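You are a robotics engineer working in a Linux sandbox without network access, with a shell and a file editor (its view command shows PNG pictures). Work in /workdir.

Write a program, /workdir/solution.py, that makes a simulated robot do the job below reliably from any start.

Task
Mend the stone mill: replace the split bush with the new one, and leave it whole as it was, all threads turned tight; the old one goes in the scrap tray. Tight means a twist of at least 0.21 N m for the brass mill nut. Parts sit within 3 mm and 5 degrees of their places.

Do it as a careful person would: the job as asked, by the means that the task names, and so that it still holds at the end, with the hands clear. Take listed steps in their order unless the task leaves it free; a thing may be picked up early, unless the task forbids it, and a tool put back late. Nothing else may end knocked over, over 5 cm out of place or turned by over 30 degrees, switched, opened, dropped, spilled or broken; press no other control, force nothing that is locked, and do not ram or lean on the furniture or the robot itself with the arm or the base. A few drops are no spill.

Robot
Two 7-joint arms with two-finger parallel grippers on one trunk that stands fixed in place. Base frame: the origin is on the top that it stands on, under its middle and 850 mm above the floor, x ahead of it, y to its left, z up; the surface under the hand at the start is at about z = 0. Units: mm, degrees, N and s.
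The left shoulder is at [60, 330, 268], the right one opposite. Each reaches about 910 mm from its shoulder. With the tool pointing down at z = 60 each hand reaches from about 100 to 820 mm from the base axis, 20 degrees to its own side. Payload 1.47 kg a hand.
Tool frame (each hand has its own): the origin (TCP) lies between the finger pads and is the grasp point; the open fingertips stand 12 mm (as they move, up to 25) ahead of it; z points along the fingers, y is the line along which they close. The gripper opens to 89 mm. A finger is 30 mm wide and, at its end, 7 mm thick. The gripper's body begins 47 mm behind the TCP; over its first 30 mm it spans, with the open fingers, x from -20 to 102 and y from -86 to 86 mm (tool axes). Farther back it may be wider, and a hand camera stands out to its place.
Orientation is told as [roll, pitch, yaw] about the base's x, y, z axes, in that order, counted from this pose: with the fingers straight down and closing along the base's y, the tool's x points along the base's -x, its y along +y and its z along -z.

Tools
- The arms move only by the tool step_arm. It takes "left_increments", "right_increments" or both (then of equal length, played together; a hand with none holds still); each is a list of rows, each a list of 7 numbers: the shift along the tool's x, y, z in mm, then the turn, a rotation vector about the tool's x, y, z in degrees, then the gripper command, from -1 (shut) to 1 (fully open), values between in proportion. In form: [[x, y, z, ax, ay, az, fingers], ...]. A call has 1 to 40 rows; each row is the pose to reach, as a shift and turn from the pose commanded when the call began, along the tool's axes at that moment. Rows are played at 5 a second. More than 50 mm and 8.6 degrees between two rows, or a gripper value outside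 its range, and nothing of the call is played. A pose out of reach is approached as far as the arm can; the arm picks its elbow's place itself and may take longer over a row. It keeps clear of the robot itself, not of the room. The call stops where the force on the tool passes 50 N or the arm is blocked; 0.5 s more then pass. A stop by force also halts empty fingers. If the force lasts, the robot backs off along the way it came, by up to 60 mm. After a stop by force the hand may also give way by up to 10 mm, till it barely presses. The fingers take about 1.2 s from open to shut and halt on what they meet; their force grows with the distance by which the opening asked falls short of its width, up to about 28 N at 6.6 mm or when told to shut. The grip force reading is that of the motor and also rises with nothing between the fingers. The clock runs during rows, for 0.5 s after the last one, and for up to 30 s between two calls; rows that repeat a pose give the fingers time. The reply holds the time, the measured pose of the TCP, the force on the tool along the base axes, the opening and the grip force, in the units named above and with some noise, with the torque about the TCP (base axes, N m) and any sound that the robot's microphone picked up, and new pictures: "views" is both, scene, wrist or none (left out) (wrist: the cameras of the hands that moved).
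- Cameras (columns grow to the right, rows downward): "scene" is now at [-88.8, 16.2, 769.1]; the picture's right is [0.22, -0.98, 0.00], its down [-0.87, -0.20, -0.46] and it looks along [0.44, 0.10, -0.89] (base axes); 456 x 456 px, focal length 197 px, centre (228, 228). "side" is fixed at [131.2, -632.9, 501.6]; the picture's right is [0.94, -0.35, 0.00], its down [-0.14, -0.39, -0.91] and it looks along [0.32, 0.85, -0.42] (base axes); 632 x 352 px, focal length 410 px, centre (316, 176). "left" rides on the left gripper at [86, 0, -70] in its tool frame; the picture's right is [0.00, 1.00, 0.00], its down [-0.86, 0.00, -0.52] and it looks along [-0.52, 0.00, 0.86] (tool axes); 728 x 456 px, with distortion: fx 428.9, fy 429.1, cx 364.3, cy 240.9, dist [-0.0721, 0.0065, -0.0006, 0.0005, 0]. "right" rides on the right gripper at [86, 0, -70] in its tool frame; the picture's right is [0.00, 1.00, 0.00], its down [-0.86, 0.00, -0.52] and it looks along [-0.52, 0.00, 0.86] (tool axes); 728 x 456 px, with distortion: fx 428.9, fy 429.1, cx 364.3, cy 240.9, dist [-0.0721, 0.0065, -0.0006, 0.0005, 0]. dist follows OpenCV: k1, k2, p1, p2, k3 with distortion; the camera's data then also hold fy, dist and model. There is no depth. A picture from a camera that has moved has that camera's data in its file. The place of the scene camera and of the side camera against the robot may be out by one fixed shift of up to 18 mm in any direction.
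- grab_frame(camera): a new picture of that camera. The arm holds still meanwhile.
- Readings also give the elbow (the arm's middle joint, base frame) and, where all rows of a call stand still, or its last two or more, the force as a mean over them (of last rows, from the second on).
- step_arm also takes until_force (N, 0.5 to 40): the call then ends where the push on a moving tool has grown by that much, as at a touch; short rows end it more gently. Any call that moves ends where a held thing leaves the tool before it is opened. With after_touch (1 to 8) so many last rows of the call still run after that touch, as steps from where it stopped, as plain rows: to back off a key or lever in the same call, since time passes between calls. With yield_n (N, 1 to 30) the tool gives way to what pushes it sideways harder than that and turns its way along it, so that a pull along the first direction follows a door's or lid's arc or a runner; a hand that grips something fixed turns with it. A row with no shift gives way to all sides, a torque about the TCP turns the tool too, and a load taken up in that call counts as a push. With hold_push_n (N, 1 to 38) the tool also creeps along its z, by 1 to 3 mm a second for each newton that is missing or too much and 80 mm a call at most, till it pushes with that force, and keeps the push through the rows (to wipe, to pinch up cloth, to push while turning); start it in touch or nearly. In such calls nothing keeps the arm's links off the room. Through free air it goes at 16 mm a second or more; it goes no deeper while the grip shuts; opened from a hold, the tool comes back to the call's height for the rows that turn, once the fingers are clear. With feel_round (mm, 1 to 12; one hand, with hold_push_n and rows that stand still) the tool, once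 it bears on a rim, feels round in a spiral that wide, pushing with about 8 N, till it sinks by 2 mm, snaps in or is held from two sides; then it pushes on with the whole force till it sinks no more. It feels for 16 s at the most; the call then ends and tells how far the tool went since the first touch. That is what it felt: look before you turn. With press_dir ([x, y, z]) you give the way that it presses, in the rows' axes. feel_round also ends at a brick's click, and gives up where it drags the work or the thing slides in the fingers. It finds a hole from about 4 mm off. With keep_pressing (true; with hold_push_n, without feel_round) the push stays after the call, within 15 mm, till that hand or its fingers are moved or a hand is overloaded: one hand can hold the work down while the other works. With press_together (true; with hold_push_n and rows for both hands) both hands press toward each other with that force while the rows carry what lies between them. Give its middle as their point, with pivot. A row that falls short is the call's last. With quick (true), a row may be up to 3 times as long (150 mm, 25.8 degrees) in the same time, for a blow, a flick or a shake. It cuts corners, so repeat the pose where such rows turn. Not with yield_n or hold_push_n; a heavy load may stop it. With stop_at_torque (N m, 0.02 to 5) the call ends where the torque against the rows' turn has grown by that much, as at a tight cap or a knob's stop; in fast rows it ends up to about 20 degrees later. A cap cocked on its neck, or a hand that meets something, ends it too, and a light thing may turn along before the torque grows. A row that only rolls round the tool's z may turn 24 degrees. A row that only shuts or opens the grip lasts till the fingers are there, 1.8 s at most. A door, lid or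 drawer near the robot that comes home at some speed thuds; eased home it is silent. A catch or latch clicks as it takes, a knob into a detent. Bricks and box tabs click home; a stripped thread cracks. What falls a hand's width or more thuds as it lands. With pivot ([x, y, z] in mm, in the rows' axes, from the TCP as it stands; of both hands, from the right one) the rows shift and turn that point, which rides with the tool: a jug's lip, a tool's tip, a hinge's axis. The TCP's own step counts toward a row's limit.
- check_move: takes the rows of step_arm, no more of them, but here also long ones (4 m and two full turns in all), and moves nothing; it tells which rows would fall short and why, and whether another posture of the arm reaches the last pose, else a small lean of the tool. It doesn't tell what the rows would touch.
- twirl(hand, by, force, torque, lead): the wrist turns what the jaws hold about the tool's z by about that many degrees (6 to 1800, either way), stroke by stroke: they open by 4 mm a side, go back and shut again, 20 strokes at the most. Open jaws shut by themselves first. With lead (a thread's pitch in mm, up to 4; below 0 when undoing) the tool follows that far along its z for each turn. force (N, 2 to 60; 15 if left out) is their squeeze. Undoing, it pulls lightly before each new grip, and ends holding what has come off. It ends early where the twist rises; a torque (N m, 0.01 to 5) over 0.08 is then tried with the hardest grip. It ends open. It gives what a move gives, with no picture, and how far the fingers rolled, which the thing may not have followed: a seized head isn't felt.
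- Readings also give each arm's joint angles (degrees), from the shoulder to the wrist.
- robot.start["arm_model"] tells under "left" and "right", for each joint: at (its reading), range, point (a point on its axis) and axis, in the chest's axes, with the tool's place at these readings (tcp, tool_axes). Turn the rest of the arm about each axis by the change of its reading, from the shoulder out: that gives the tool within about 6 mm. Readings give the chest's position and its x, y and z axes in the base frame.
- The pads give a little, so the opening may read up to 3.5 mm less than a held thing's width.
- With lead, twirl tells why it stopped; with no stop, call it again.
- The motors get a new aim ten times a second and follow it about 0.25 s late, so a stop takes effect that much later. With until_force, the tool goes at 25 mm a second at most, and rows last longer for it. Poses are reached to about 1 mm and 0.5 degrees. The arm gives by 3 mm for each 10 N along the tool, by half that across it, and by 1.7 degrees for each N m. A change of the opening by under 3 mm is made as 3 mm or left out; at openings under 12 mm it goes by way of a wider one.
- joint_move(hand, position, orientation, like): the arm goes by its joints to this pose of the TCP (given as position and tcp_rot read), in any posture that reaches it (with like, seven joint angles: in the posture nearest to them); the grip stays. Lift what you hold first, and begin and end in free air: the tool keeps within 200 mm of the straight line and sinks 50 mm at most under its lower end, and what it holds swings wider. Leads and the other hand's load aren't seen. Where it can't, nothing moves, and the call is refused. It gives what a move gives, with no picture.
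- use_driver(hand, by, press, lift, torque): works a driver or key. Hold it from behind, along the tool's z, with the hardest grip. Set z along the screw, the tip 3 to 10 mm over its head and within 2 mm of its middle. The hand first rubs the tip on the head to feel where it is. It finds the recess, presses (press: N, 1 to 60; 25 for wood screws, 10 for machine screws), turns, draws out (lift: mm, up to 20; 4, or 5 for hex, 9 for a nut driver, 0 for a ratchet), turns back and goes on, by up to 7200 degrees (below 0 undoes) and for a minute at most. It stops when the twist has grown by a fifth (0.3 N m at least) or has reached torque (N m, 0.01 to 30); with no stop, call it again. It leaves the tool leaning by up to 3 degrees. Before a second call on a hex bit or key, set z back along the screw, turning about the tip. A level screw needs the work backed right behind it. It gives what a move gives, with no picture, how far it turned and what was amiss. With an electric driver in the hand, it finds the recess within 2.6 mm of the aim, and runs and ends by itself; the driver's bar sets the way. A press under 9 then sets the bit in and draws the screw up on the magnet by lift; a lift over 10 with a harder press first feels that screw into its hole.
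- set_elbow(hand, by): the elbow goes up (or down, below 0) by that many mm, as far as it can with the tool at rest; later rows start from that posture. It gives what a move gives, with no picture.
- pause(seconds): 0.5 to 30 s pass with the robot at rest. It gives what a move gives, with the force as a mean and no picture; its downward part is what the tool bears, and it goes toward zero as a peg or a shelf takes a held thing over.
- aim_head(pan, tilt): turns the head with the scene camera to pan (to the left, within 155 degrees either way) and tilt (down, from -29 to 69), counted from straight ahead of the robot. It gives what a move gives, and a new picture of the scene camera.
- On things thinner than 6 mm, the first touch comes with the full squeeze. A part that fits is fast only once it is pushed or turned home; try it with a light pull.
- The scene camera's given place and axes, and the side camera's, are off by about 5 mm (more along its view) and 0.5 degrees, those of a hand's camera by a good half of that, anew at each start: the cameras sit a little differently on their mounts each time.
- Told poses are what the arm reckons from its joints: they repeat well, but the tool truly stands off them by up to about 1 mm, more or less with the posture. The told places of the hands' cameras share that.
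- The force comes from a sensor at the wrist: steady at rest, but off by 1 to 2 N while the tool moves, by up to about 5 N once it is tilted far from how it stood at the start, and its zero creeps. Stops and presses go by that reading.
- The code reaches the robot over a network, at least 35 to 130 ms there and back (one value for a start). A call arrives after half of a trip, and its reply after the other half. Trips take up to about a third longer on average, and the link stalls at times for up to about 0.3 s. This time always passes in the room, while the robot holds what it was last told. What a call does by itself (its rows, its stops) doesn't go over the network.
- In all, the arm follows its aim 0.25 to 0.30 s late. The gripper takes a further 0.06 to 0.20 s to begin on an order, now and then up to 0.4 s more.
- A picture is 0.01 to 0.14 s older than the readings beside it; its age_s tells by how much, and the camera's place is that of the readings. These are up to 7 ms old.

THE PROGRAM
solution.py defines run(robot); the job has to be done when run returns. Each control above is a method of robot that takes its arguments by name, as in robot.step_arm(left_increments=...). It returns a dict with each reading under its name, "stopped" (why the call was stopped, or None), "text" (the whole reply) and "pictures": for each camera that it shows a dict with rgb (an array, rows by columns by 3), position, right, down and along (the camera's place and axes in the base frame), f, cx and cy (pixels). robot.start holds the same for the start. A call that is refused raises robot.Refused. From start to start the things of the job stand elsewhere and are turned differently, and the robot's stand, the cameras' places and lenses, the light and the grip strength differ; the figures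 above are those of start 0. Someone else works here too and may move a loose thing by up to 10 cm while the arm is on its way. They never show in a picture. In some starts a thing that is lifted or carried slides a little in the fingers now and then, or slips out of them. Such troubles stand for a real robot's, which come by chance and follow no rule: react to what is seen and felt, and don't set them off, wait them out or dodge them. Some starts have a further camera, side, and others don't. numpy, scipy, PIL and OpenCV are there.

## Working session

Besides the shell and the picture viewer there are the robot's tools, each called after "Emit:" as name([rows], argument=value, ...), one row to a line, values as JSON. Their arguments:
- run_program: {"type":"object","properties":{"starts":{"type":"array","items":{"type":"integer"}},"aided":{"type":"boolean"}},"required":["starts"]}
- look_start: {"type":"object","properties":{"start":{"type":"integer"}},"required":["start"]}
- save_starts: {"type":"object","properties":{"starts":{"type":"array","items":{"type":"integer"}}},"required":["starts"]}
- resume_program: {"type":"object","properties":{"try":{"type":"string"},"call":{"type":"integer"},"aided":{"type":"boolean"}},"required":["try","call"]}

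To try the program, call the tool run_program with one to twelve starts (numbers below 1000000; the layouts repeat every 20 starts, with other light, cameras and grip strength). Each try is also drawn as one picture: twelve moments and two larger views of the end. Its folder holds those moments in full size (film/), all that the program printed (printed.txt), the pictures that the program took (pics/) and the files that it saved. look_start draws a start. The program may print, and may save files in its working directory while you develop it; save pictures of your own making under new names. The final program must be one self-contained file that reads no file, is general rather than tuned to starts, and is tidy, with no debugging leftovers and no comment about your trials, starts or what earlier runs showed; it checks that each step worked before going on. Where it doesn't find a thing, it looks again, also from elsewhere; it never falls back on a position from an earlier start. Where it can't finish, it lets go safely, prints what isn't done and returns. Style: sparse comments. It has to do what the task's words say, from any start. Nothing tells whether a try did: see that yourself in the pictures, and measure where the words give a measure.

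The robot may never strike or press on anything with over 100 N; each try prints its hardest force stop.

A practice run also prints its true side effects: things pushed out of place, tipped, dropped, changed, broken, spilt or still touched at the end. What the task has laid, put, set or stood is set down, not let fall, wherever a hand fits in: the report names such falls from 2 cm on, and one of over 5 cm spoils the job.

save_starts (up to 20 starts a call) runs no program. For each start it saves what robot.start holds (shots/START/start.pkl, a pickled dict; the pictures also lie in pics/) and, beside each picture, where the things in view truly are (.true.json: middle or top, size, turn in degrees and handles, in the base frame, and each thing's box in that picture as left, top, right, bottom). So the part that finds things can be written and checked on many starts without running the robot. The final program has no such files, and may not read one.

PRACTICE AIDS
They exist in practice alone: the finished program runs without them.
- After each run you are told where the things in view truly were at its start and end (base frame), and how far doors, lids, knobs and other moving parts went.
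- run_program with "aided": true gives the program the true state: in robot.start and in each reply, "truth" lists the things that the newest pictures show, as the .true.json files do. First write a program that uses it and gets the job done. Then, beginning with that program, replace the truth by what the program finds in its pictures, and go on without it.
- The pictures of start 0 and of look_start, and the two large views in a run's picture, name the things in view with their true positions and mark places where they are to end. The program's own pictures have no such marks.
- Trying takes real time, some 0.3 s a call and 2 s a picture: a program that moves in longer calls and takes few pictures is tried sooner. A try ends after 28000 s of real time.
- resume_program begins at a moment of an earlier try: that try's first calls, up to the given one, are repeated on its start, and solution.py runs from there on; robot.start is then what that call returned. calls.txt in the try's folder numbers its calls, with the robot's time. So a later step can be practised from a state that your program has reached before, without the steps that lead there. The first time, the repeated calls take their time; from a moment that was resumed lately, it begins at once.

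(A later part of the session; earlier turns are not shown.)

```bash
cd /workdir && cat src/e_hands.py
```

```text
# Width, opening to ask for, height of the grip on the part, and how far ahead of the TCP that point lies.
GRIP = {'nut': (30, 42, 9.5, 18.5), 'stone': (48, 70, 44, 16),
        'new bush': (22, 42, 38, 10), 'old bush': (22, 42, 38, 10)}
TOUCH = {'nut': 2.5, 'stone': 6.0, 'new bush': 2.5, 'old bush': 2.5}
STANDOFF, MARGIN = 55.0, 22.0


def backed(tool, by=STANDOFF):
    return tool * Pose(-by * UP)


def upright(pose):
    return Pose(pose.p, swing(pose.axis, UP) @ pose.R)


def unlike(tools, most):
    """The first few of the tool poses that are not turned much like an earlier one."""
    kept = []
    for tool in tools:
        if all(tool.axis @ other.axis < 0.99 or tool.R[:, 0] @ other.R[:, 0] < 0.8 for other in kept):
            kept.append(tool)
            yield tool
            if len(kept) == most:
                return


def pinched(hold):
    """Whether the fingers hold the part anyhow, as where room is short, and not square by its sides."""
    return abs(hold.axis[1]) > 0.2


def jaws(name, hold):
    """The width of a part so held, and the opening to ask for."""
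    return (56, 68) if pinched(hold) and name.endswith('bush') else GRIP[name][:2]


def placing_lean(name, hold):
    """The hand's lean for setting down a part so held: upright, nearly so, or else on its side."""
    lean = 0.0 if pinched(hold) else lean_of(hold)
    if name == 'nut':
        left = np.clip(abs(lean) - 45, 0, 92)
    elif abs(lean) > (50 if name == 'old bush' else 85):
        left = 90
    else:
        left = np.clip(abs(lean) - 45, 0, 15)
    return lean - np.sign(lean) * left


def fit_for_work(name, hold):
    return name == 'old bush' or not pinched(hold) and abs(lean_of(hold)) < (4 if name == 'nut' else 33)


def attitudes(name, pose):
    """Ways to turn the hand to the part, each with a cost: square to its sides, and to a fallen one anyhow."""
    if name == 'stone':
        ways = product((0, 15, -15, 30, -30, 60, -60), range(-30, 21, 10))
        return [(abs(spin) / 3, pose.R @ hand_axes(spin, lean)) for spin, lean in ways]
    axes = turn(UP, heading(pose.axis)) @ turn(ACROSS, pose.tilt)
    ways = list(product([axes], range(0, 360, 15), range(-180, 180, 5 if pose.tilt > 20 else 10)))
    if pose.tilt > 20:
        level, spins = (np.eye(3), range(0, 360, 6)) if name == 'nut' else (axes @ turn(ACROSS, -90), (90, -90))
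        ways += product([level], spins, range(-30, 31, 15))
    return [(0, R @ hand_axes(spin, lean)) for R, spin, lean in ways]


class Handling:
    """Finding, taking, carrying and setting down the parts."""

    def __init__(self, robot):
        self.robot = robot
        self.left, self.right = Arm(robot, 'left'), Arm(robot, 'right')
        self.bench = None
        self.mislaid = set()

    def other(self, arm):
        return self.left if arm is self.right else self.right

    def rest(self, arm):
        place = np.array([330, 600 * arm.side, HIGH])
        if np.linalg.norm(arm.tool.p - place) > 20:
            arm.perch(place)

    def take_over(self, arm):
        self.rest(self.other(arm))
        if apart(arm.tool, self.bench.board) > 420 and arm.tool.p[2] > HIGH - 20:
            arm.perch(self.bench.board([150 * arm.side, 0, 0]))

    def travel(self, arm, goal):
        """Go over whatever is in the way, and with a part in hand no higher than need be."""
        points, step = hand_points(arm.gap), 15 if arm.held else 35
        if arm.held:
            points = np.vstack([points, arm.hold(part_points(arm.held))])
        way = [arm.tool] + arm.way(goal, step)
        need = np.array([p.p[2] + MARGIN - self.bench.clearance(p(points), 16, [arm.held]) for p in way])
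        need[0], need[-1] = (min(need[k], way[k].p[2]) for k in (0, -1))
        need = np.max([need, np.r_[need[1:], 0], np.r_[0, need[:-1]]], axis=0)
        if not arm.held:
            need = np.maximum(need, [p.p[2] for p in way])
        level = np.minimum(np.maximum.accumulate(need), np.maximum.accumulate(need[::-1])[::-1])
        if not arm.follow([p.at_height(z) for p, z in zip(way, level)] + [goal], 1.3 * step):
            raise Mishap(f'the {arm.hand} hand was stopped on its way')
        if np.linalg.norm(arm.tool.p - goal.p) > 8:
            raise Mishap(f'the {arm.hand} hand fell short')

    def views_round(self, arm, name, point, height, slope, wrists):
        """Views of the point from several sides, with the other brass part masked out."""
        rival = {'nut': 'new bush', 'new bush': 'nut'}.get(name)
        for wrist in wrists:
            R = hand_axes(arm.facing(Pose(point + 500 * UP)) - wrist)
            pose = Pose(point + height * UP + R[:, 0] * (slope * (height + 70) - 86), R)
            pose = pose.shifted(UP * max(0, 30 - self.bench.clearance(pose(hand_points(89)), 25)))
            if arm.reaches([pose]):
                self.travel(arm, pose)
                view = arm.look()
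                if rival in self.bench.at.keys() - self.mislaid:
                    view.hide(SHAPE[rival], self.bench.at[rival], 2)
                yield view

    def screened(self, view, name, point):
        return view.screened(lambda points: self.bench.height(points, 0, {name} | self.mislaid), point)

    def make_out(self, views, name, points):
        """The part's pose if the views show it about one of the points; else None."""
        found, best = None, 0.6
        for point in points:
            screened = [self.screened(view, name, point) for view in views]
            pose, rating = pose_about(screened, name, point)
            if rating > best:
                found, best = self.levelled(screened, name, pose), rating
        return found

    def levelled(self, views, name, pose):
        """The pose made upright, and put on what is under it, if that fits the views as well."""
        if pose.tilt > 20:
            return pose
        level = pose.turned(swing(pose.axis, UP), pose([0, 0, MIDDLE[name]]))
        floor = BED_TOP if self.bench.on_spindle(level) else self.bench.support(name, level)
        grounded = abs(level.p[2] - floor) < 4
        found, miss = refine(views, name, level.at_height(floor) if grounded else level,
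                             [10, 10, 0 if grounded else 5, 0, 0, 10 * (name == 'stone')])
        return found if miss < refine(views, name, pose, [10, 10, 5, 10, 10, 10])[1] + 0.25 else pose

    def look_over(self, arm, name, place):
        """The part's pose if it is about that place, or None; a closer look settles how a fallen one lies."""
        views = self.views_round(arm, name, place, 210, 0.45, (0, 100, -100))
        if name == 'tray':
            return next(filter(None, (spot_in(view, name, self.bench.board, 480) for view in views)), None)
        views = list(views)
        found = self.make_out(views, name, filter(self.bench.within, glimpses(views, name)))
        if found and (found.tilt > 5 or name == 'nut'):
            self.bench.at[name] = found
            views += self.views_round(arm, name, found(core(name)), 110, 0.85, (-135, -45, 45, 135))
            found = self.make_out(views, name, [found(core(name))]) or found
        return found

    def search(self, arm, name):
        """Look for the part where it was last, then all over the board and before it."""
        bench = self.bench
        arm.open(85)
        places = [bench.board([along * arm.side, across, 0]) for across in (0, 170) for along in (220, 0, -220)]
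        if name in bench.at:
            last = bench.at[name].at_height(30).p
            places = [last] + sorted(places, key=lambda p: np.linalg.norm(p - last))
        for place in places:
            found = self.look_over(arm, name, place)
            if found:
                bench.at[name] = found
                self.mislaid.discard(name)
                return
        raise OutOfReach(f'the {name} is nowhere to be seen')

    def locate(self, arm, name):
        if name in self.mislaid or name not in self.bench.at:
            self.search(arm, name)
        return self.bench.at[name]

    def see(self, view, name):
        """Bring the part's pose up to date from a close view; False if it isn't about where it should be."""
        believed = self.bench.at[name]
        if self.bench.on_spindle(believed):
            self.follow_mill(view)
            spread = [0, 0, 0, 0, 0, 20] if name == 'stone' else [3, 3, 0, 0, 0, 0]
            found, miss = refine([view], name, self.bench.at[name], spread)
            found = found if miss < 2.5 else None
        else:
            found = spot_in(self.screened(view, name, believed(core(name))), name, believed, 150)
        if found:
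            self.bench.at[name] = found
        else:
            self.mislaid.add(name)
        return bool(found)

    def follow_mill(self, view):
        """Update the mill's axis, and with it all that is on the spindle."""
        bed = self.bench.at['bed']
        centre = view.rim_centre(bed.p, 12)
        if centre is None:
            centre = view.rim_centre(bed.p, 120)
        if centre is None:
            raise Mishap('the bed of the mill is not in sight')
        for name in [key for key, pose in self.bench.at.items() if self.bench.on_spindle(pose)]:
            self.bench.at[name] = Pose([*centre, self.bench.at[name].p[2]], self.bench.at[name].R)

    def clear(self, tool, name, pose, margin):
        """The least gap under the hand as it comes to the part at this pose and shuts on it."""
        width, opening = jaws(name, tool.inverse() * pose)
        hand = np.vstack([hand_points(opening), hand_points(width)[:70]])
        stacked = [key for key, other in self.bench.at.items() if key in GRIP and apart(other, pose) < 6]
        points = np.vstack([backed(tool, by)(hand) for by in (0, 25, STANDOFF)])
        return self.bench.clearance(points, margin, [name] + stacked)

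    def grasps(self, arm, name, pose):
        """Tool poses that would grip the part at this pose and touch nothing else, the handiest first."""
        rated = []
        for cost, R in attitudes(name, pose):
            hold = Pose(pose.p, R.T @ pose.R)
            slant, placing = Pose(pose.p, -R).tilt, placing_lean(name, hold)
            wrist = abs(arm.wrist_at(Pose(pose.p, R))) if max(slant, abs(placing)) < 78 else 180
            if wrist < 150:
                height, depth = (MIDDLE[name], 16) if pinched(hold) else GRIP[name][2:]
                cost += np.hypot(slant, placing) + 60 * abs(R[2, 1]) + wrist / 12
                cost += 200 if pinched(hold) else abs(placing - lean_of(hold)) * (name != 'old bush')
                rated += [(cost + 4 * abs(aside) + ahead - depth, Pose(pose(height * UP) - R @ [aside, 0, ahead], R))
                          for aside, ahead in product((0, 4, -4, 8, -8), {depth, 19})]
        rated.sort(key=lambda r: r[0])
        return (tool for margin in (2.5, -2) for _, tool in rated if self.clear(tool, name, pose, margin) > 1)

    def placings(self, arm, name, hold, place):
        """Tool poses that would put a part so held at the place, the handiest first."""
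        lean = placing_lean(name, hold)
        hand = Pose(np.zeros(3), hand_axes(0, lean))
        part = hand * hold
        lowest = part(part_points(name))[:, 2].min()
        foot = np.r_[part(MIDDLE[name] * UP)[:2], np.clip(hand(hand_points(30))[:, 2].min(), lowest - 7, lowest)]
        headings = [heading(place.R[:, 0]) - heading(part.R[:, 0])] if name == 'stone' else range(0, 360, 15)
        tools = [Pose(place.p - turn(UP, h) @ foot, hand_axes(h, lean)) for h in headings]
        tools.sort(key=lambda tool: abs(arm.wrist_at(tool) - arm.wrist) / 2 + abs(arm.wrist_at(tool)))
        for tool in tools:
            needed, laid = [tool], tool * hold
            if laid.tilt > 60 and name != 'old bush':   # on its side, it has to be taken up once more
                needed.append(Pose(laid(MIDDLE[name] * UP) + 19 * UP, hand_axes(heading(laid.axis), 15)))
            if all(abs(arm.wrist_at(t)) < 150 and self.clear(t, name, laid, 4) > -1 for t in needed):
                yield tool

    def placing(self, arm, name, hold, places, *legs):
        """The first tool pose in reach, after those legs, that puts the part at one of the places; or None."""
        for place in places:
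            for tool in unlike(self.placings(arm, name, hold, place), 8):
                if arm.reaches(*legs, [tool.shifted(60 * UP), tool, backed(tool)]):
                    return tool
        return None

    def grasp(self, arm, name, place):
        """A grasp in reach with which the part can go to the place, or else aside; or None."""
        pose = self.bench.at[name]
        aside = self.bench.free_places(name, pose, SHOULDER[arm.hand])
        for tool in unlike(self.grasps(arm, name, pose), 70):
            hold = tool.inverse() * pose
            leg = [backed(tool).shifted(60 * UP), backed(tool), tool, tool.shifted(80 * UP)]
            places = [place] if place and fit_for_work(name, hold) else aside
            if arm.reaches(leg) and self.placing(arm, name, hold, places, leg):
                return tool
        return None

    def approach(self, arm, name, place=None):
        """Bring the open hand to just before the part, and give the pose that grips it."""
        for _ in range(4):
            believed = self.locate(arm, name)
            tool = self.grasp(arm, name, place) if abs(arm.swivel) < 70 else None
            if tool is None:
                arm.perch(believed.p)
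                tool = self.grasp(arm, name, place)
            if tool is None:
                raise OutOfReach(f'the {arm.hand} hand cannot get at the {name}')
            arm.open(jaws(name, tool.inverse() * believed)[1])
            self.travel(arm, backed(tool))
            if self.see(arm.look(), name):
                change = self.bench.at[name] * believed.inverse()
                if apart(self.bench.at[name], believed) < 6 and np.linalg.norm(rotvec(change.R)) < 10:
                    return change * tool
        raise Mishap(f'the {name} does not stay in sight')

    def grip(self, arm, name, tool):
        arm.settle(backed(tool))
        if not arm.follow([tool], 5, until_force=5) and np.linalg.norm(arm.tool.p - tool.p) > 3:
            self.mislaid.add(name)
            raise Mishap(f'the fingers met something on their way to the {name}')
        arm.settle(tool)
        self.shut_on(arm, name)

    def shut_on(self, arm, name):
        arm.shut()
        hold = arm.tool.inverse() * self.bench.at[name]
        if not (-12 if pinched(hold) else -5) < arm.gap - jaws(name, hold)[0] < (6 if pinched(hold) else 3):
            self.mislaid.add(name)
            raise Mishap(f'the fingers missed the {name}')

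    def note_hold(self, arm, name):
        """Take the gripped part as held: by its sides, the fingers have centred it and squared it up."""
        hold = arm.tool.inverse() * self.bench.at[name]
        if not pinched(hold):
            grip = hold(GRIP[name][2] * UP)
            hold = hold.turned(swing(hold.axis, hold.axis * [1, 0, 1]), grip).shifted(-grip[1] * ACROSS)
        arm.held, arm.hold = name, hold

    def lift(self, arm):
        """Raise the held part off its support, or off the spindle."""
        start, name = arm.tool, arm.held
        rise = MARGIN + (SPINDLE_TOP - arm.load.p[2] if self.bench.on_spindle(arm.load) else 0)
        arm.follow([start.shifted(3 * UP)], 2)
        if not arm.follow([start.shifted(max(rise, 6) * UP)], 5, until_force=12):
            arm.follow([start], 5, until_force=20)
            arm.open(jaws(name, arm.hold)[1])
            self.mislaid.add(name)
            raise Mishap(f'the {name} is caught')

    def pick(self, arm, name, place=None):
        """Take the part to bring it to the place; where it lies awkwardly, stand it up and take it anew."""
        for _ in range(5):
            self.grip(arm, name, self.approach(arm, name, place))
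            self.note_hold(arm, name)
            self.lift(arm)
            if place is None or fit_for_work(name, arm.hold):
                return
            self.put_aside(arm)
        raise Mishap(f'the {name} does not stand up')

    def look_past_load(self, arm):
        """A view with the held part masked out; a slide of the part in the fingers is noted."""
        view = arm.look()
        if not pinched(arm.hold):
            arm.hold = slid_hold(view, arm.held, arm.hold) or arm.hold
        view.hide(SHAPE[arm.held], arm.load, 5)
        return view

    def carry(self, arm, places, above):
        """Bring the held part over the first of the places in reach; gives the tool pose there and a view."""
        for _ in range(3):
            hold = arm.hold
            tool = self.placing(arm, arm.held, hold, places)
            if tool is None:
                break
            self.travel(arm, tool.shifted(above * UP))
            view = self.look_past_load(arm)
            if arm.hold is hold:
                return tool, view
        raise OutOfReach(f'the {arm.held} cannot be brought to its place')

    def set_down(self, arm, tool):
        """Lower the held part until it bears, and let go."""
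        arm.follow([tool.shifted(8 * UP)], 5, until_force=TOUCH[arm.held] + 1.5)
        if arm.follow([tool.shifted(-15 * UP)], 2, until_force=TOUCH[arm.held]):
            raise Mishap(f'the {arm.held} did not touch down')
        pose = arm.load.at_height((tool * arm.hold).p[2])
        self.release(arm, upright(pose).at_height(self.bench.support(arm.held, pose)) if pose.tilt < 45 else pose)

    def release(self, arm, pose):
        name = arm.held
        self.bench.at[name] = pose
        arm.open(jaws(name, arm.hold)[1])
        arm.follow([backed(arm.tool)], 15)
        if fit_for_work(name, arm.hold):
            self.see(arm.look(), name)
        else:
            self.mislaid.add(name)

    def put_aside(self, arm):
        """Set the held part down on a free place of the board."""
        places = self.bench.free_places(arm.held, arm.load, SHOULDER[arm.hand])
        self.set_down(arm, self.carry(arm, places, MARGIN)[0])

    def recover(self, arm):
        """After a mishap: note what was dropped, set down what is still held, and back off."""
        name = arm.held
        if name and not arm.dropped:
            try:
                if self.bench.on_spindle(arm.load):
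                    self.lift(arm)
                self.put_aside(arm)
            except Exception:
                if arm.held and not arm.dropped:
                    with suppress(Mishap):
                        arm.follow([arm.tool.at_height(20)], 4, until_force=5)
        if arm.held:
            self.bench.at[name] = arm.load
        if name:
            self.mislaid.add(name)
        arm.open(max(arm.gap + 16 * (arm.fingers == -1), 30))
        arm.follow([backed(arm.tool)], 15)
```

```bash
cd /workdir && cat dev/w2.py; echo ------; cat dev/tri.py; echo ------; cat dev/plan2.py; echo -----; cat dev/plan3.py 2>/dev/null; echo -----; cat dev/inject.py; echo -----; cat dev/build.sh; ls dev
```

```text
from cases import *
import os
if not os.path.exists('/tmp/oldv.pkl'):
    L=[]
    for run in sorted(glob.glob('runs/01[012]_*')):
        n=0
        for f in sorted(glob.glob(run+'/v*.pkl')):
            m=meta(f); t=m['seen'].get('old'); s=m['seen'].get('stone')
            if not t or m['held'] or not m['tool'] or t[2]>1 or np.linalg.norm(np.array(s[0])-t[0])<70: continue
            who=m['who']
            if not ('scrap' in who or 'search' in who or 'look_over' in who or 'approach' in who or 'release' in who): continue
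            v=lv(f); P=Pose([*t[0][:2],t[3]]); u,w=v.pixels(P(28*UP))[0]
            if not(60<u<668 and 60<w<396): continue
            kind={38:'trough',60:'bed',12:'tray'}.get(int(t[3]))
            if kind and (kind=='trough' and n<14 or n<2): L.append((f,kind)); n+=1
    pickle.dump(L,open('/tmp/oldv.pkl','wb'))
L=pickle.load(open('/tmp/oldv.pkl','rb'))
def disc(r): return cv2.getStructuringElement(cv2.MORPH_ELLIPSE,(2*r+1,2*r+1))
def variants(v):
    dark=[(v.value<l)&~v.tinted(190,245,.2) for l in (16,26,40,58,80)]
    sm=cv2.GaussianBlur(v.img,(0,0),1.5); warm=(sm[...,0]-sm[...,1])/(sm.max(2)+15)
    op=lambda m,r:cv2.morphologyEx(cv2.morphologyEx(m.astype(np.uint8),cv2.MORPH_CLOSE,disc(1)),cv2.MORPH_OPEN,disc(r))>0
    fill=lambda m:cv2.drawContours(np.zeros(m.shape,np.uint8),[c for c in cv2.findContours(m.astype(np.uint8),cv2.RETR_LIST,1)[0] if cv2.contourArea(c)<900],-1,1,-1)|m
    o={'dark':dark,'open6':[op(m,6) for m in dark],'open9':[op(m,9) for m in dark],'fo8':[op(fill(m),8) for m in dark]}
    for t in (0.01,0.025,0.05): o['warm%.3f'%t]=[m&(warm>t) for m in dark[2:]]
    med=cv2.medianBlur(v.value.astype(np.uint8),9); o['med']=[(med<l)&~v.tinted(190,245,.2) for l in (16,21,26,33,40,49,58,80)]
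    o['wo']=[op(fill(m&(warm>0.0)),5) for m in dark]
    return o
R={}
for f,kind in L:
    v=lv(f); t=v.seen['old']; P=Pose([*t[0][:2],t[3]]); b=bench_of(v); v=v.screened(lambda q:b.height(q,0,['old bush']),P(28*UP)); m=silhouette(v,'old bush',P)
    if (m&~v.hidden).sum()<0.6*m.sum(): continue
    for k,ms in variants(v).items():
        v.masks=lambda n,ms=ms:ms; v.known={}
        R.setdefault(k,{})[(f,kind)]=max([x.overlap(m) for x in v.blobs('old bush',m.sum()/5)],default=0)
pickle.dump(R,open('/tmp/oldr.pkl','wb'))
def rep(keys):
    out=[]
    for kind in ('trough','bed','tray'):
        a=np.array([max(R[k][c] for k in keys) for c in R['dark'] if c[1]==kind]); out.append('%s n%d p10 %.2f med %.2f'%(kind,len(a),np.percentile(a,10),np.median(a)))
    print('+'.join(keys).ljust(34),' | '.join(out))
for k in R: rep([k])
for ks in (('dark','open6'),('dark','fo8'),('dark','warm0.025'),('dark','warm0.010','warm0.050'),('dark','fo8','warm0.025'),('dark','med'),('dark','wo'),tuple(R)): rep(ks)
------
from cases import *
import prog,time
verbose=len(sys.argv)>2
for c in CASES:
    if len(sys.argv)>1 and not any(w in '%s %s %d'%c[:3] for w in sys.argv[1].split(',')): continue
    vs=groups(c[0],c[2],c[3]); name=c[1]; b=bench_of(vs[-1]); t=vs[-1].seen[name.split()[0]]; t0=time.time()
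    rival={'nut':'new bush','new bush':'nut'}.get(name)
    if rival in b.at:
        for v in vs: v.hide(SHAPE[rival],b.at[rival],2)
    def show(p,miss,ag,h,r): print('      d%.1f t%.0f h%.0f miss %.2f ag %.3f hole %s r %.3f'%(np.linalg.norm(p(MIDDLE[name]*UP)-t[0]),p.tilt,heading(p.axis),miss,ag,h,r))
    prog.DEBUG=show if verbose else None
    pts=[p for p in glimpses(vs,name) if -10<p[2]<160 and b.board.inverse()(p)[1]>-150 and abs(b.board.inverse()(p)[0])<480]
    res=[pose_about([v.screened(lambda q:b.height(q,0,[name]),p) for v in vs],name,p) for p in pts]
    res=sorted([r for r in res if r[0]],key=lambda r:-r[1])
    print(c[0][4:],name,c[2],'true t%d:'%t[2],len(pts),'pts',' | '.join('d%.1f t%.0f r%.2f'%(np.linalg.norm(p(MIDDLE[name]*UP)-t[0]),p.tilt,r) for p,r in res[:3]),'%.0fs'%(time.time()-t0),flush=True)
------

_PLANS={0:[('nut','off',75),('new bush','on',70)],1:[('nut','off',70),('old bush','off',70)],2:[('nut','off',135,75)],3:[('nut','on',70)],
4:[('old bush','off',70),('new bush','on',108)],5:[('nut','on',135,80)],6:[('new bush','on',30),('nut','on',80)],7:[('new bush','on',170,60),('nut','on',60)],
8:[('nut','off',60),('new bush','on',50)],9:[('old bush','off',90),('nut','on',12)],10:[('nut','off',130,60),('new bush','on',78)],11:[('nut','off',18),('stone','on',70)]}
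-----
-----

# ---- practice only: let go of a part on its way, to exercise the recovery ----
_BEDS=[(335,96),(250,70),(265,15),(305,69),(246,-30),(276,-4),(286,82),(285,-30),(262,-54),(318,81),(260,-10),(254,-29),(261,-168),(350,-18),(287,90),(280,16),(268,-84),(267,-60),(255,1),(240,27)]
_S['plan']=None
_fol=Arm.follow
def _follow(s,poses,step=40,**o):
    if s.held and _sys._getframe(1).f_code.co_name=='travel':
        if _S['plan'] is None:
            b=np.array(_S['seen']['bed'][0][:2]); k=int(np.argmin(np.linalg.norm(np.array(_BEDS)-b,axis=1))); _S['plan']=list(_PLANS.get(k,[])); _p('PLAN',k,_S['plan'])
        bed=_S['job'].bench.at['bed']
        for item in _S['plan']:
            name,way,r,lean=(*item,0)[:4]
            d=np.array([apart(p*s.hold,bed) for p in poses])
            if name==s.held and ((way=='off' and d[0]<10 and d[-1]>100) or (way=='on' and d[-1]<10 and d[0]>100)):
                _S['plan'].remove(item)
                fine=[p for a,b in zip([s.tool]+poses,poses) for p in between(a,b,2)]
                at=min(fine,key=lambda p:abs(apart(p*s.hold,bed)-r))
                k=int((d<r).sum() if way=='off' else (d>r).sum())
                _fol(s,poses[:k]+[at],step)
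                if lean:
                    up=s.tool.shifted(35*UP); _fol(s,[up],step)
                    for sg in (1,-1):
                        g=up.turned(turn(up.R[:,1],sg*lean),(up*s.hold).p)
                        if _S['job'].bench.clearance(g(hand_points(50)),10,[name])>5 and s.reaches([g]): _fol(s,[g],step); break
                print('INJECTED drop of',name,way,r,_f(s.load.p))
                s.robot.step_arm(**s.increments([[0]*6+[min(1,(s.gap+(40 if name=='stone' else 24))/44.4-1)]]*2))
                s.read(s.robot.step_arm(**s.increments([[0]*6+[-1]])))
                if s.dropped: raise Mishap(f'the {s.held} slipped out of the fingers')
                return _fol(s,poses[k:],step,**o)
    return _fol(s,poses,step,**o)
Arm.follow=_follow
-----
#!/bin/sh
cd /workdir; cat src/[a-f]_*.py > dev/prog.py
if [ "$1" = final ]; then cp dev/prog.py solution.py; elif [ -n "$1" ]; then cat dev/prog.py dev/debug.py $2 > solution.py; fi
after.sh
aided0.py
base.py
build.sh
cal2.py
cam.py
cases.py
crops.py
data.py
debug.py
f1.pkl
f1.py
f2.py
f3.py
f4.py
fixes.pkl
h1.py
h2.py
h3.py
h4.py
hues.py
inject.py
kin.py
lg.py
m2.py
m3.py
mock.py
mock2.py
mont.py
nutm.py
nutshape.py
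o1.py
o2.py
pk.py
plan1.py
plan2.py
probe1.py
probe2.py
prog.py
short.py
src_007
src_011
src_012
t1.py
t17.py
t2.py
t3.py
t4.py
tri.py
w1.py
w2.py
z1.py
z2.py
z3.py
```

```bash
cd /workdir && cat dev/mock.py; echo ------; cat dev/mock2.py; echo -----; cat dev/debug.py 2>/dev/null | head -150
```

```text
import sys,time,pickle; sys.path.insert(0,'/workdir/dev')
import prog; from prog import *
class R:
    class Refused(Exception): pass
    def __init__(s):
        s.start=pickle.load(open('/workdir/shots/0/start.pkl','rb')); s.d=dict(s.start); s.n=0; s.w=22
    def pose(s,h): return Pose(s.d[h+'_position'],Rotation.from_euler('xyz',s.d[h+'_tcp_rot'],degrees=True).as_matrix()@np.diag([-1,1,-1]))
    def put(s,h,P):
        s.d[h+'_position']=P.p; s.d[h+'_tcp_rot']=Rotation.from_matrix(P.R@np.diag([-1,1,-1])).as_euler('xyz',degrees=True)
        a=getattr(job,h); q=[0]*7; q[6]=a.wrist_at(P)*-a.side; s.d[h+'_joint angles']=q
    def check_move(s,**k): s.n+=1; assert len(list(k.values())[0])<=40; return {'text':'every row is in reach'}
    def joint_move(s,hand,position,orientation,like): s.d[hand+'_position']=position; s.d[hand+'_tcp_rot']=orientation; s.put(hand,s.pose(hand)); return s.d
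    def step_arm(s,**k):
        h='left' if 'left_increments' in k else 'right'; rows=np.array(k[h+'_increments']); P0=s.pose(h); a=getattr(job,h); s.d['stopped']=None
        for r in rows:
            P=P0*Pose(r[:3],spun(r[3:6]))
            if 'until_force' in k and a.held and P.p[2]<P0.p[2] and (P*a.hold)(part_points(a.held))[:,2].min()<8+4*(a.held=='nut' and (P*a.hold).tilt<20): s.d['stopped']='touch'; break
        s.put(h,P); s.d[h+'_finger_gap']=(s.w if s.w>25 or (r[6]==-1 and s.d[h+'_finger_gap'] in (22,42)) or abs(s.d[h+'_finger_gap']-42)<1 else 56) if r[6]==-1 else (r[6]+1)*44.4; return s.d
robot=R(); job=Job(robot); job.bench=b=Bench(Pose([280,30,8],turn(UP,90))); job.stone_axes=b.board.R
b.at['tray']=b.board*Pose([-243,0,0]); b.at['new bush']=b.board*Pose([270,80,0])
Arm.look=lambda s:type('V',(),{'hide':lambda *a:None})(); prog.slid_hold=lambda *a:None; Handling.see=lambda *a:True
Handling.search=lambda s,a,n:s.mislaid.discard(n)
job.rest(job.left); job.rest(job.right)
_rel=Handling.release
def rel(s,arm,pose): print('   put',arm.held,pose.p.round(),'tilt',round(pose.tilt),'lean',round(Pose(pose.p,-arm.tool.R).tilt)); _rel(s,arm,pose)
Handling.release=rel
_g=Handling.note_hold
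def nh(s,arm,name): _g(s,arm,name); print('   took',name,'PINCH'*int(pinched(arm.hold)),'rel lean',round(lean_of(arm.hold)),'slant',round(Pose([0,0,0],-arm.tool.R).tilt),'hold',arm.hold(MIDDLE[name]*UP).round(1),'wrist',round(arm.wrist))
Handling.note_hold=nh
def lying(name,along,across,h,tilt,z): 
    A=turn(UP,h)@turn(ACROSS,tilt); return Pose(b.board([along,across,z])-A@[0,0,MIDDLE[name]],A)
if __name__!="__main__": cases=[]
else: cases=[('new bush',job.left,b.at['new bush']),('new bush',job.left,lying('new bush',200,0,30,96,13.9)),('new bush',job.left,lying('new bush',150,60,200,96,13.9)),
 ('new bush',job.left,lying('new bush',72,30,160,96,44)),('old bush',job.right,lying('old bush',-160,85,100,96,13.9)),
 ('nut',job.right,lying('nut',-160,85,100,90,15)),('nut',job.right,lying('nut',-160,85,100,180,10.7)),('nut',job.right,lying('nut',-70,0,0,0,40)),('nut',job.right,lying('nut',-70,0,0,90,45))]
for name,arm,pose in cases:
    keep=dict(b.at); b.at[name]=pose; robot.w=GRIP[name][0]; t=time.time(); robot.n=0; print(name,pose.p.round(),round(pose.tilt))
    if name!='nut': b.at['stone']=b.board*Pose([-180,-60,0])if name=='new bush' else b.board*Pose([180,-50,0]); b.at.pop('nut')
    if name=='new bush': b.at.pop('old bush')
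    try:
        job.take_over(arm); place=b.at['tray'].at_height(12) if name=='old bush' else job.seat(name)
        job.pick(arm,name,place); tool,_=job.carry(arm,[place],45); print('   final tilt',round(arm.load.tilt),'lean',round(Pose([0,0,0],-arm.tool.R).tilt))
    except Mishap as e: print('   MISHAP',e)
    print('   %.1f s, %d checks'%(time.time()-t,robot.n)); arm.open(60); b.at=keep; job.mislaid.clear()
------
import cases as C
from mock import *
import time
real=[('011_start21','nut',38,2),('011_start26','nut',36,2),('011_start31','nut',18,3),('011_start29','nut',37,3),('011_start20','nut',18,2),('011_start24','new bush',33,3),('011_start24','new bush',40,3),('011_start20','new bush',30,2),('011_start24','old bush',24,2)]
for c in real:
    vs=C.groups(c[0],c[2],c[3]); name=c[1]; t=vs[-1].seen[name.split()[0]]
    st=pickle.load(open(sorted(C.glob.glob('runs/%s/state*.pkl'%c[0]))[-1],'rb'))
    job.bench=b=Bench(Pose(*st['bench'][1]['board'][1:])); b.at=dict(vs[-1].at); job.stone_axes=b.board.R; job.mislaid={name}
    pose=job.make_out(vs,name,[np.array(t[0],float)]); b.at[name]=pose; job.mislaid.clear()
    print(c,'found',C.ps(pose),'r %.0f'%apart(Pose(pose(core(name))),b.at['bed']),'axis vs radial %.0f'%wrap(heading(pose.axis)-heading(pose(core(name))-b.at['bed'].p)),'true',t[0],t[2])
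    for arm in (job.right,job.left):
        keep=dict(b.at); robot.w=GRIP[name][0]; t0=time.time(); robot.n=0
        try:
            job.take_over(arm); place=b.at['tray'].at_height(12) if name=='old bush' else job.seat(name)
            job.pick(arm,name,place); print('   OK',arm.hand)
        except Mishap as e: print('   MISHAP',e)
        print('   %.1f s, %d checks'%(time.time()-t0,robot.n)); arm.open(60); b.at=keep; job.mislaid.clear()
-----


# ---- development wrapper ----
import pickle as _pk, time as _time, traceback as _tb, sys as _sys
_KEY={'brass mill nut':'nut','top millstone':'stone','new bush':'new','split bush':'old','scrap tray':'tray','stone mill bed':'bed'}
_S=dict(seen={},n=0,calls=0,job=None,t=0)
_LOG=open('log.txt','w')
def _p(*a):
    print(*a,file=_LOG,flush=True)
def _f(v,k=1): return '['+' '.join('%.*f'%(k,x) for x in np.ravel(v))+']'
def _ps(P): return 'None' if P is None else '%s h%.0f t%.1f'%(_f(P.p),heading(P.R[:,0]),P.tilt)
def _truth(d):
    t=d.get('truth')
    if not t: return
    if isinstance(t,dict): t=t['things']
    for x in t:
        k=_KEY.get(x['name'])
        if k:
            v=(x['centre'],x['yaw'],x['tilt'],x['foot_top_z'][0]); o=_S['seen'].get(k)
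            if v!=o:
                _S['seen'][k]=v
                _p('        TRUE',k,_f(v[0],0),'yaw',v[1],'tilt',v[2],'foot',v[3])
def _inhand(d,h):
    job=_S['job']; arm=job and getattr(job,h)
    if arm and arm.held:
        k=arm.held.split()[0]; t=_S['seen'].get(k)
        if t and 'truth' in d:
            R=Rotation.from_euler('xyz',d[h+'_tcp_rot'],degrees=True).as_matrix()@np.diag([-1,1,-1]); c=R.T@(np.array(t[0])-d[h+'_position'])
            o=_S.get('ih')
            if o is None or o[0]!=k: _S['ih']=(k,c)
            elif np.linalg.norm(c-o[1])>2.2: _p('        SLID',k,_f(c-o[1]),'tilt',t[2]); _S['ih']=(k,c)
    elif arm: _S['ih']=None
class _Proxy:
    def __init__(s,r): s.r=r; s.start=r.start; s.Refused=r.Refused; _truth(r.start)
    def __getattr__(s,name):
        f=getattr(s.r,name)
        def call(**k):
            who='/'.join(fr.name for fr in _tb.extract_stack()[-6:-1] if fr.name not in('step','attempt','run','w','<lambda>','call'))
            try: d=f(**k)
            except s.Refused as e: _p('REFUSED',name,who,e); raise
            _S['calls']+=1
            h=k.get('hand') or ('left' if 'left_increments' in k else 'right')
            if name=='check_move': _p('   #%d check'%_S['calls'],d['text'][:110].replace('\n',' '))
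            elif name in('grab_frame','aim_head'):
                _S['n']+=1; (cn,c),=[(a,b) for a,b in d['pictures'].items() if a==k.get('camera','scene')]
                _truth(d); job=_S['job']; arm=getattr(job,cn,None)
                c=dict(c); c['rgb']=cv2.imencode('.jpg',np.ascontiguousarray(c['rgb'][...,::-1]),[cv2.IMWRITE_JPEG_QUALITY,97,cv2.IMWRITE_JPEG_SAMPLING_FACTOR,cv2.IMWRITE_JPEG_SAMPLING_FACTOR_444])[1]
                pp=lambda P:None if P is None else (P.p,P.R)
                _pk.dump(dict(pic=c,cam=cn,who=who,seen=dict(_S['seen']),fix=arm.fix if arm else np.zeros(6),tool=arm and pp(arm.tool),gap=arm and arm.gap,held=arm and arm.held,hold=arm and pp(arm.hold),at=job.bench and {a:pp(b) for a,b in job.bench.at.items()}),open('v%03d.pkl'%_S['n'],'wb'))
                _p('   #%d PIC v%03d'%(_S['calls'],_S['n']),cn,who)
            else:
                ex=' | '.join(l for l in d['text'].split('\n') if not l.startswith(('left','right','chest','head','time')))
                o=' '.join('%s=%s'%(a[:5],b) for a,b in k.items() if a in('until_force','hold_push_n','stop_at_torque','feel_round'))
                _S['t']=d['time']
                _p('   #%d t%.0f'%(_S['calls'],d['time']),h[0],who,o,_f(d[h+'_position']),_f(d[h+'_tcp_rot']),'F',_f(d[h+'_contact_force']),'Tz',d[h+'_torque'][2],'gap',d[h+'_finger_gap'],'q3,7 %.0f %.0f'%(d[h+'_joint angles'][2],d[h+'_joint angles'][6]),ex[:170])
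                _truth(d); _inhand(d,h)
            return d
        return call
def _wrap(owner,name,show):
    f=getattr(owner,name) if isinstance(owner,type) else owner[name]
    def w(*a,**k):
        r=f(*a,**k); _p('  >',name,show(a,r)); return r
    if isinstance(owner,type): setattr(owner,name,w)
    else: owner[name]=w
_g=globals()
_wrap(_g,'spot_in',lambda a,r:'%s %s'%(a[1],_ps(r)))
_wrap(_g,'pose_about',lambda a,r:'%s %s mid %s axis h%.0f n%d rating %.2f'%(a[1],_ps(r[0]),r[0] and _f(r[0](MIDDLE[a[1]]*UP)),heading(r[0].axis) if r[0] else 0,len(a[0]),r[1]))
_wrap(_g,'calibrate',lambda a,r:'%s %s miss %.2f n%d'%(_f(r[0],2),_ps(r[1]),r[2],len(a[0])))
_wrap(View,'rim_centre',lambda a,r:None if r is None else _f(r,2))
_wrap(Handling,'see',lambda a,r:'%s %s %s'%(a[2],r,_ps(a[0].bench.at[a[2]])))
_wrap(Handling,'levelled',lambda a,r:_ps(r))
_wrap(_g,'slid_hold',lambda a,r:'%s seen %s believed %s'%(a[1],_ps(r),_ps(a[2])))
_wrap(Handling,'grasp',lambda a,r:'%s %s %s lean %s'%(a[1].hand,a[2],_ps(r),r and (round(lean_of(r.inverse()*a[0].bench.at[a[2]])),pinched(r.inverse()*a[0].bench.at[a[2]]))))
_wrap(Job,'tighten',lambda a,r:'%s undone %.0f'%(r,a[0].undone))
_att=Job.attempt
_stp=Job.steps
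def _steps(s):
    _S['steps']=_stp(s); return list(_S['steps'])[_S.get('first',0):]
Job.steps=_steps
def _attempt(s,arm,action):
    _S['job']=s; _p('== STEP',[t for t,_,a in _S['steps'] if a==action],arm.hand,_S['calls'])
    _save(s); return _att(s,arm,action)
def _plain(o):
    if isinstance(o,Pose): return ('POSE',o.p,o.R)
    if isinstance(o,dict): return {k:_plain(v) for k,v in o.items()}
    if isinstance(o,(Arm,Bench)): return ('OBJ',{k:_plain(v) for k,v in vars(o).items() if k!='robot'})
    return o
def _save(s): _pk.dump({k:_plain(v) for k,v in vars(s).items() if k!='robot'},open('state%03d.pkl'%_S['calls'],'wb'))
Job.attempt=_attempt
_print=print
def print(*a,**k):
    if 'file' in k: return _print(*a,**k)
    _print('t%.0f'%_S['t'],*a); _p('!!',*a)
_run=run
def run(robot):
    t0=_time.time()
    try: _run(_Proxy(robot))
    except Exception: _p(_tb.format_exc()); print(_tb.format_exc()[-400:])
    print('real %.0f calls %d pics %d'%(_time.time()-t0,_S['calls'],_S['n']))
```

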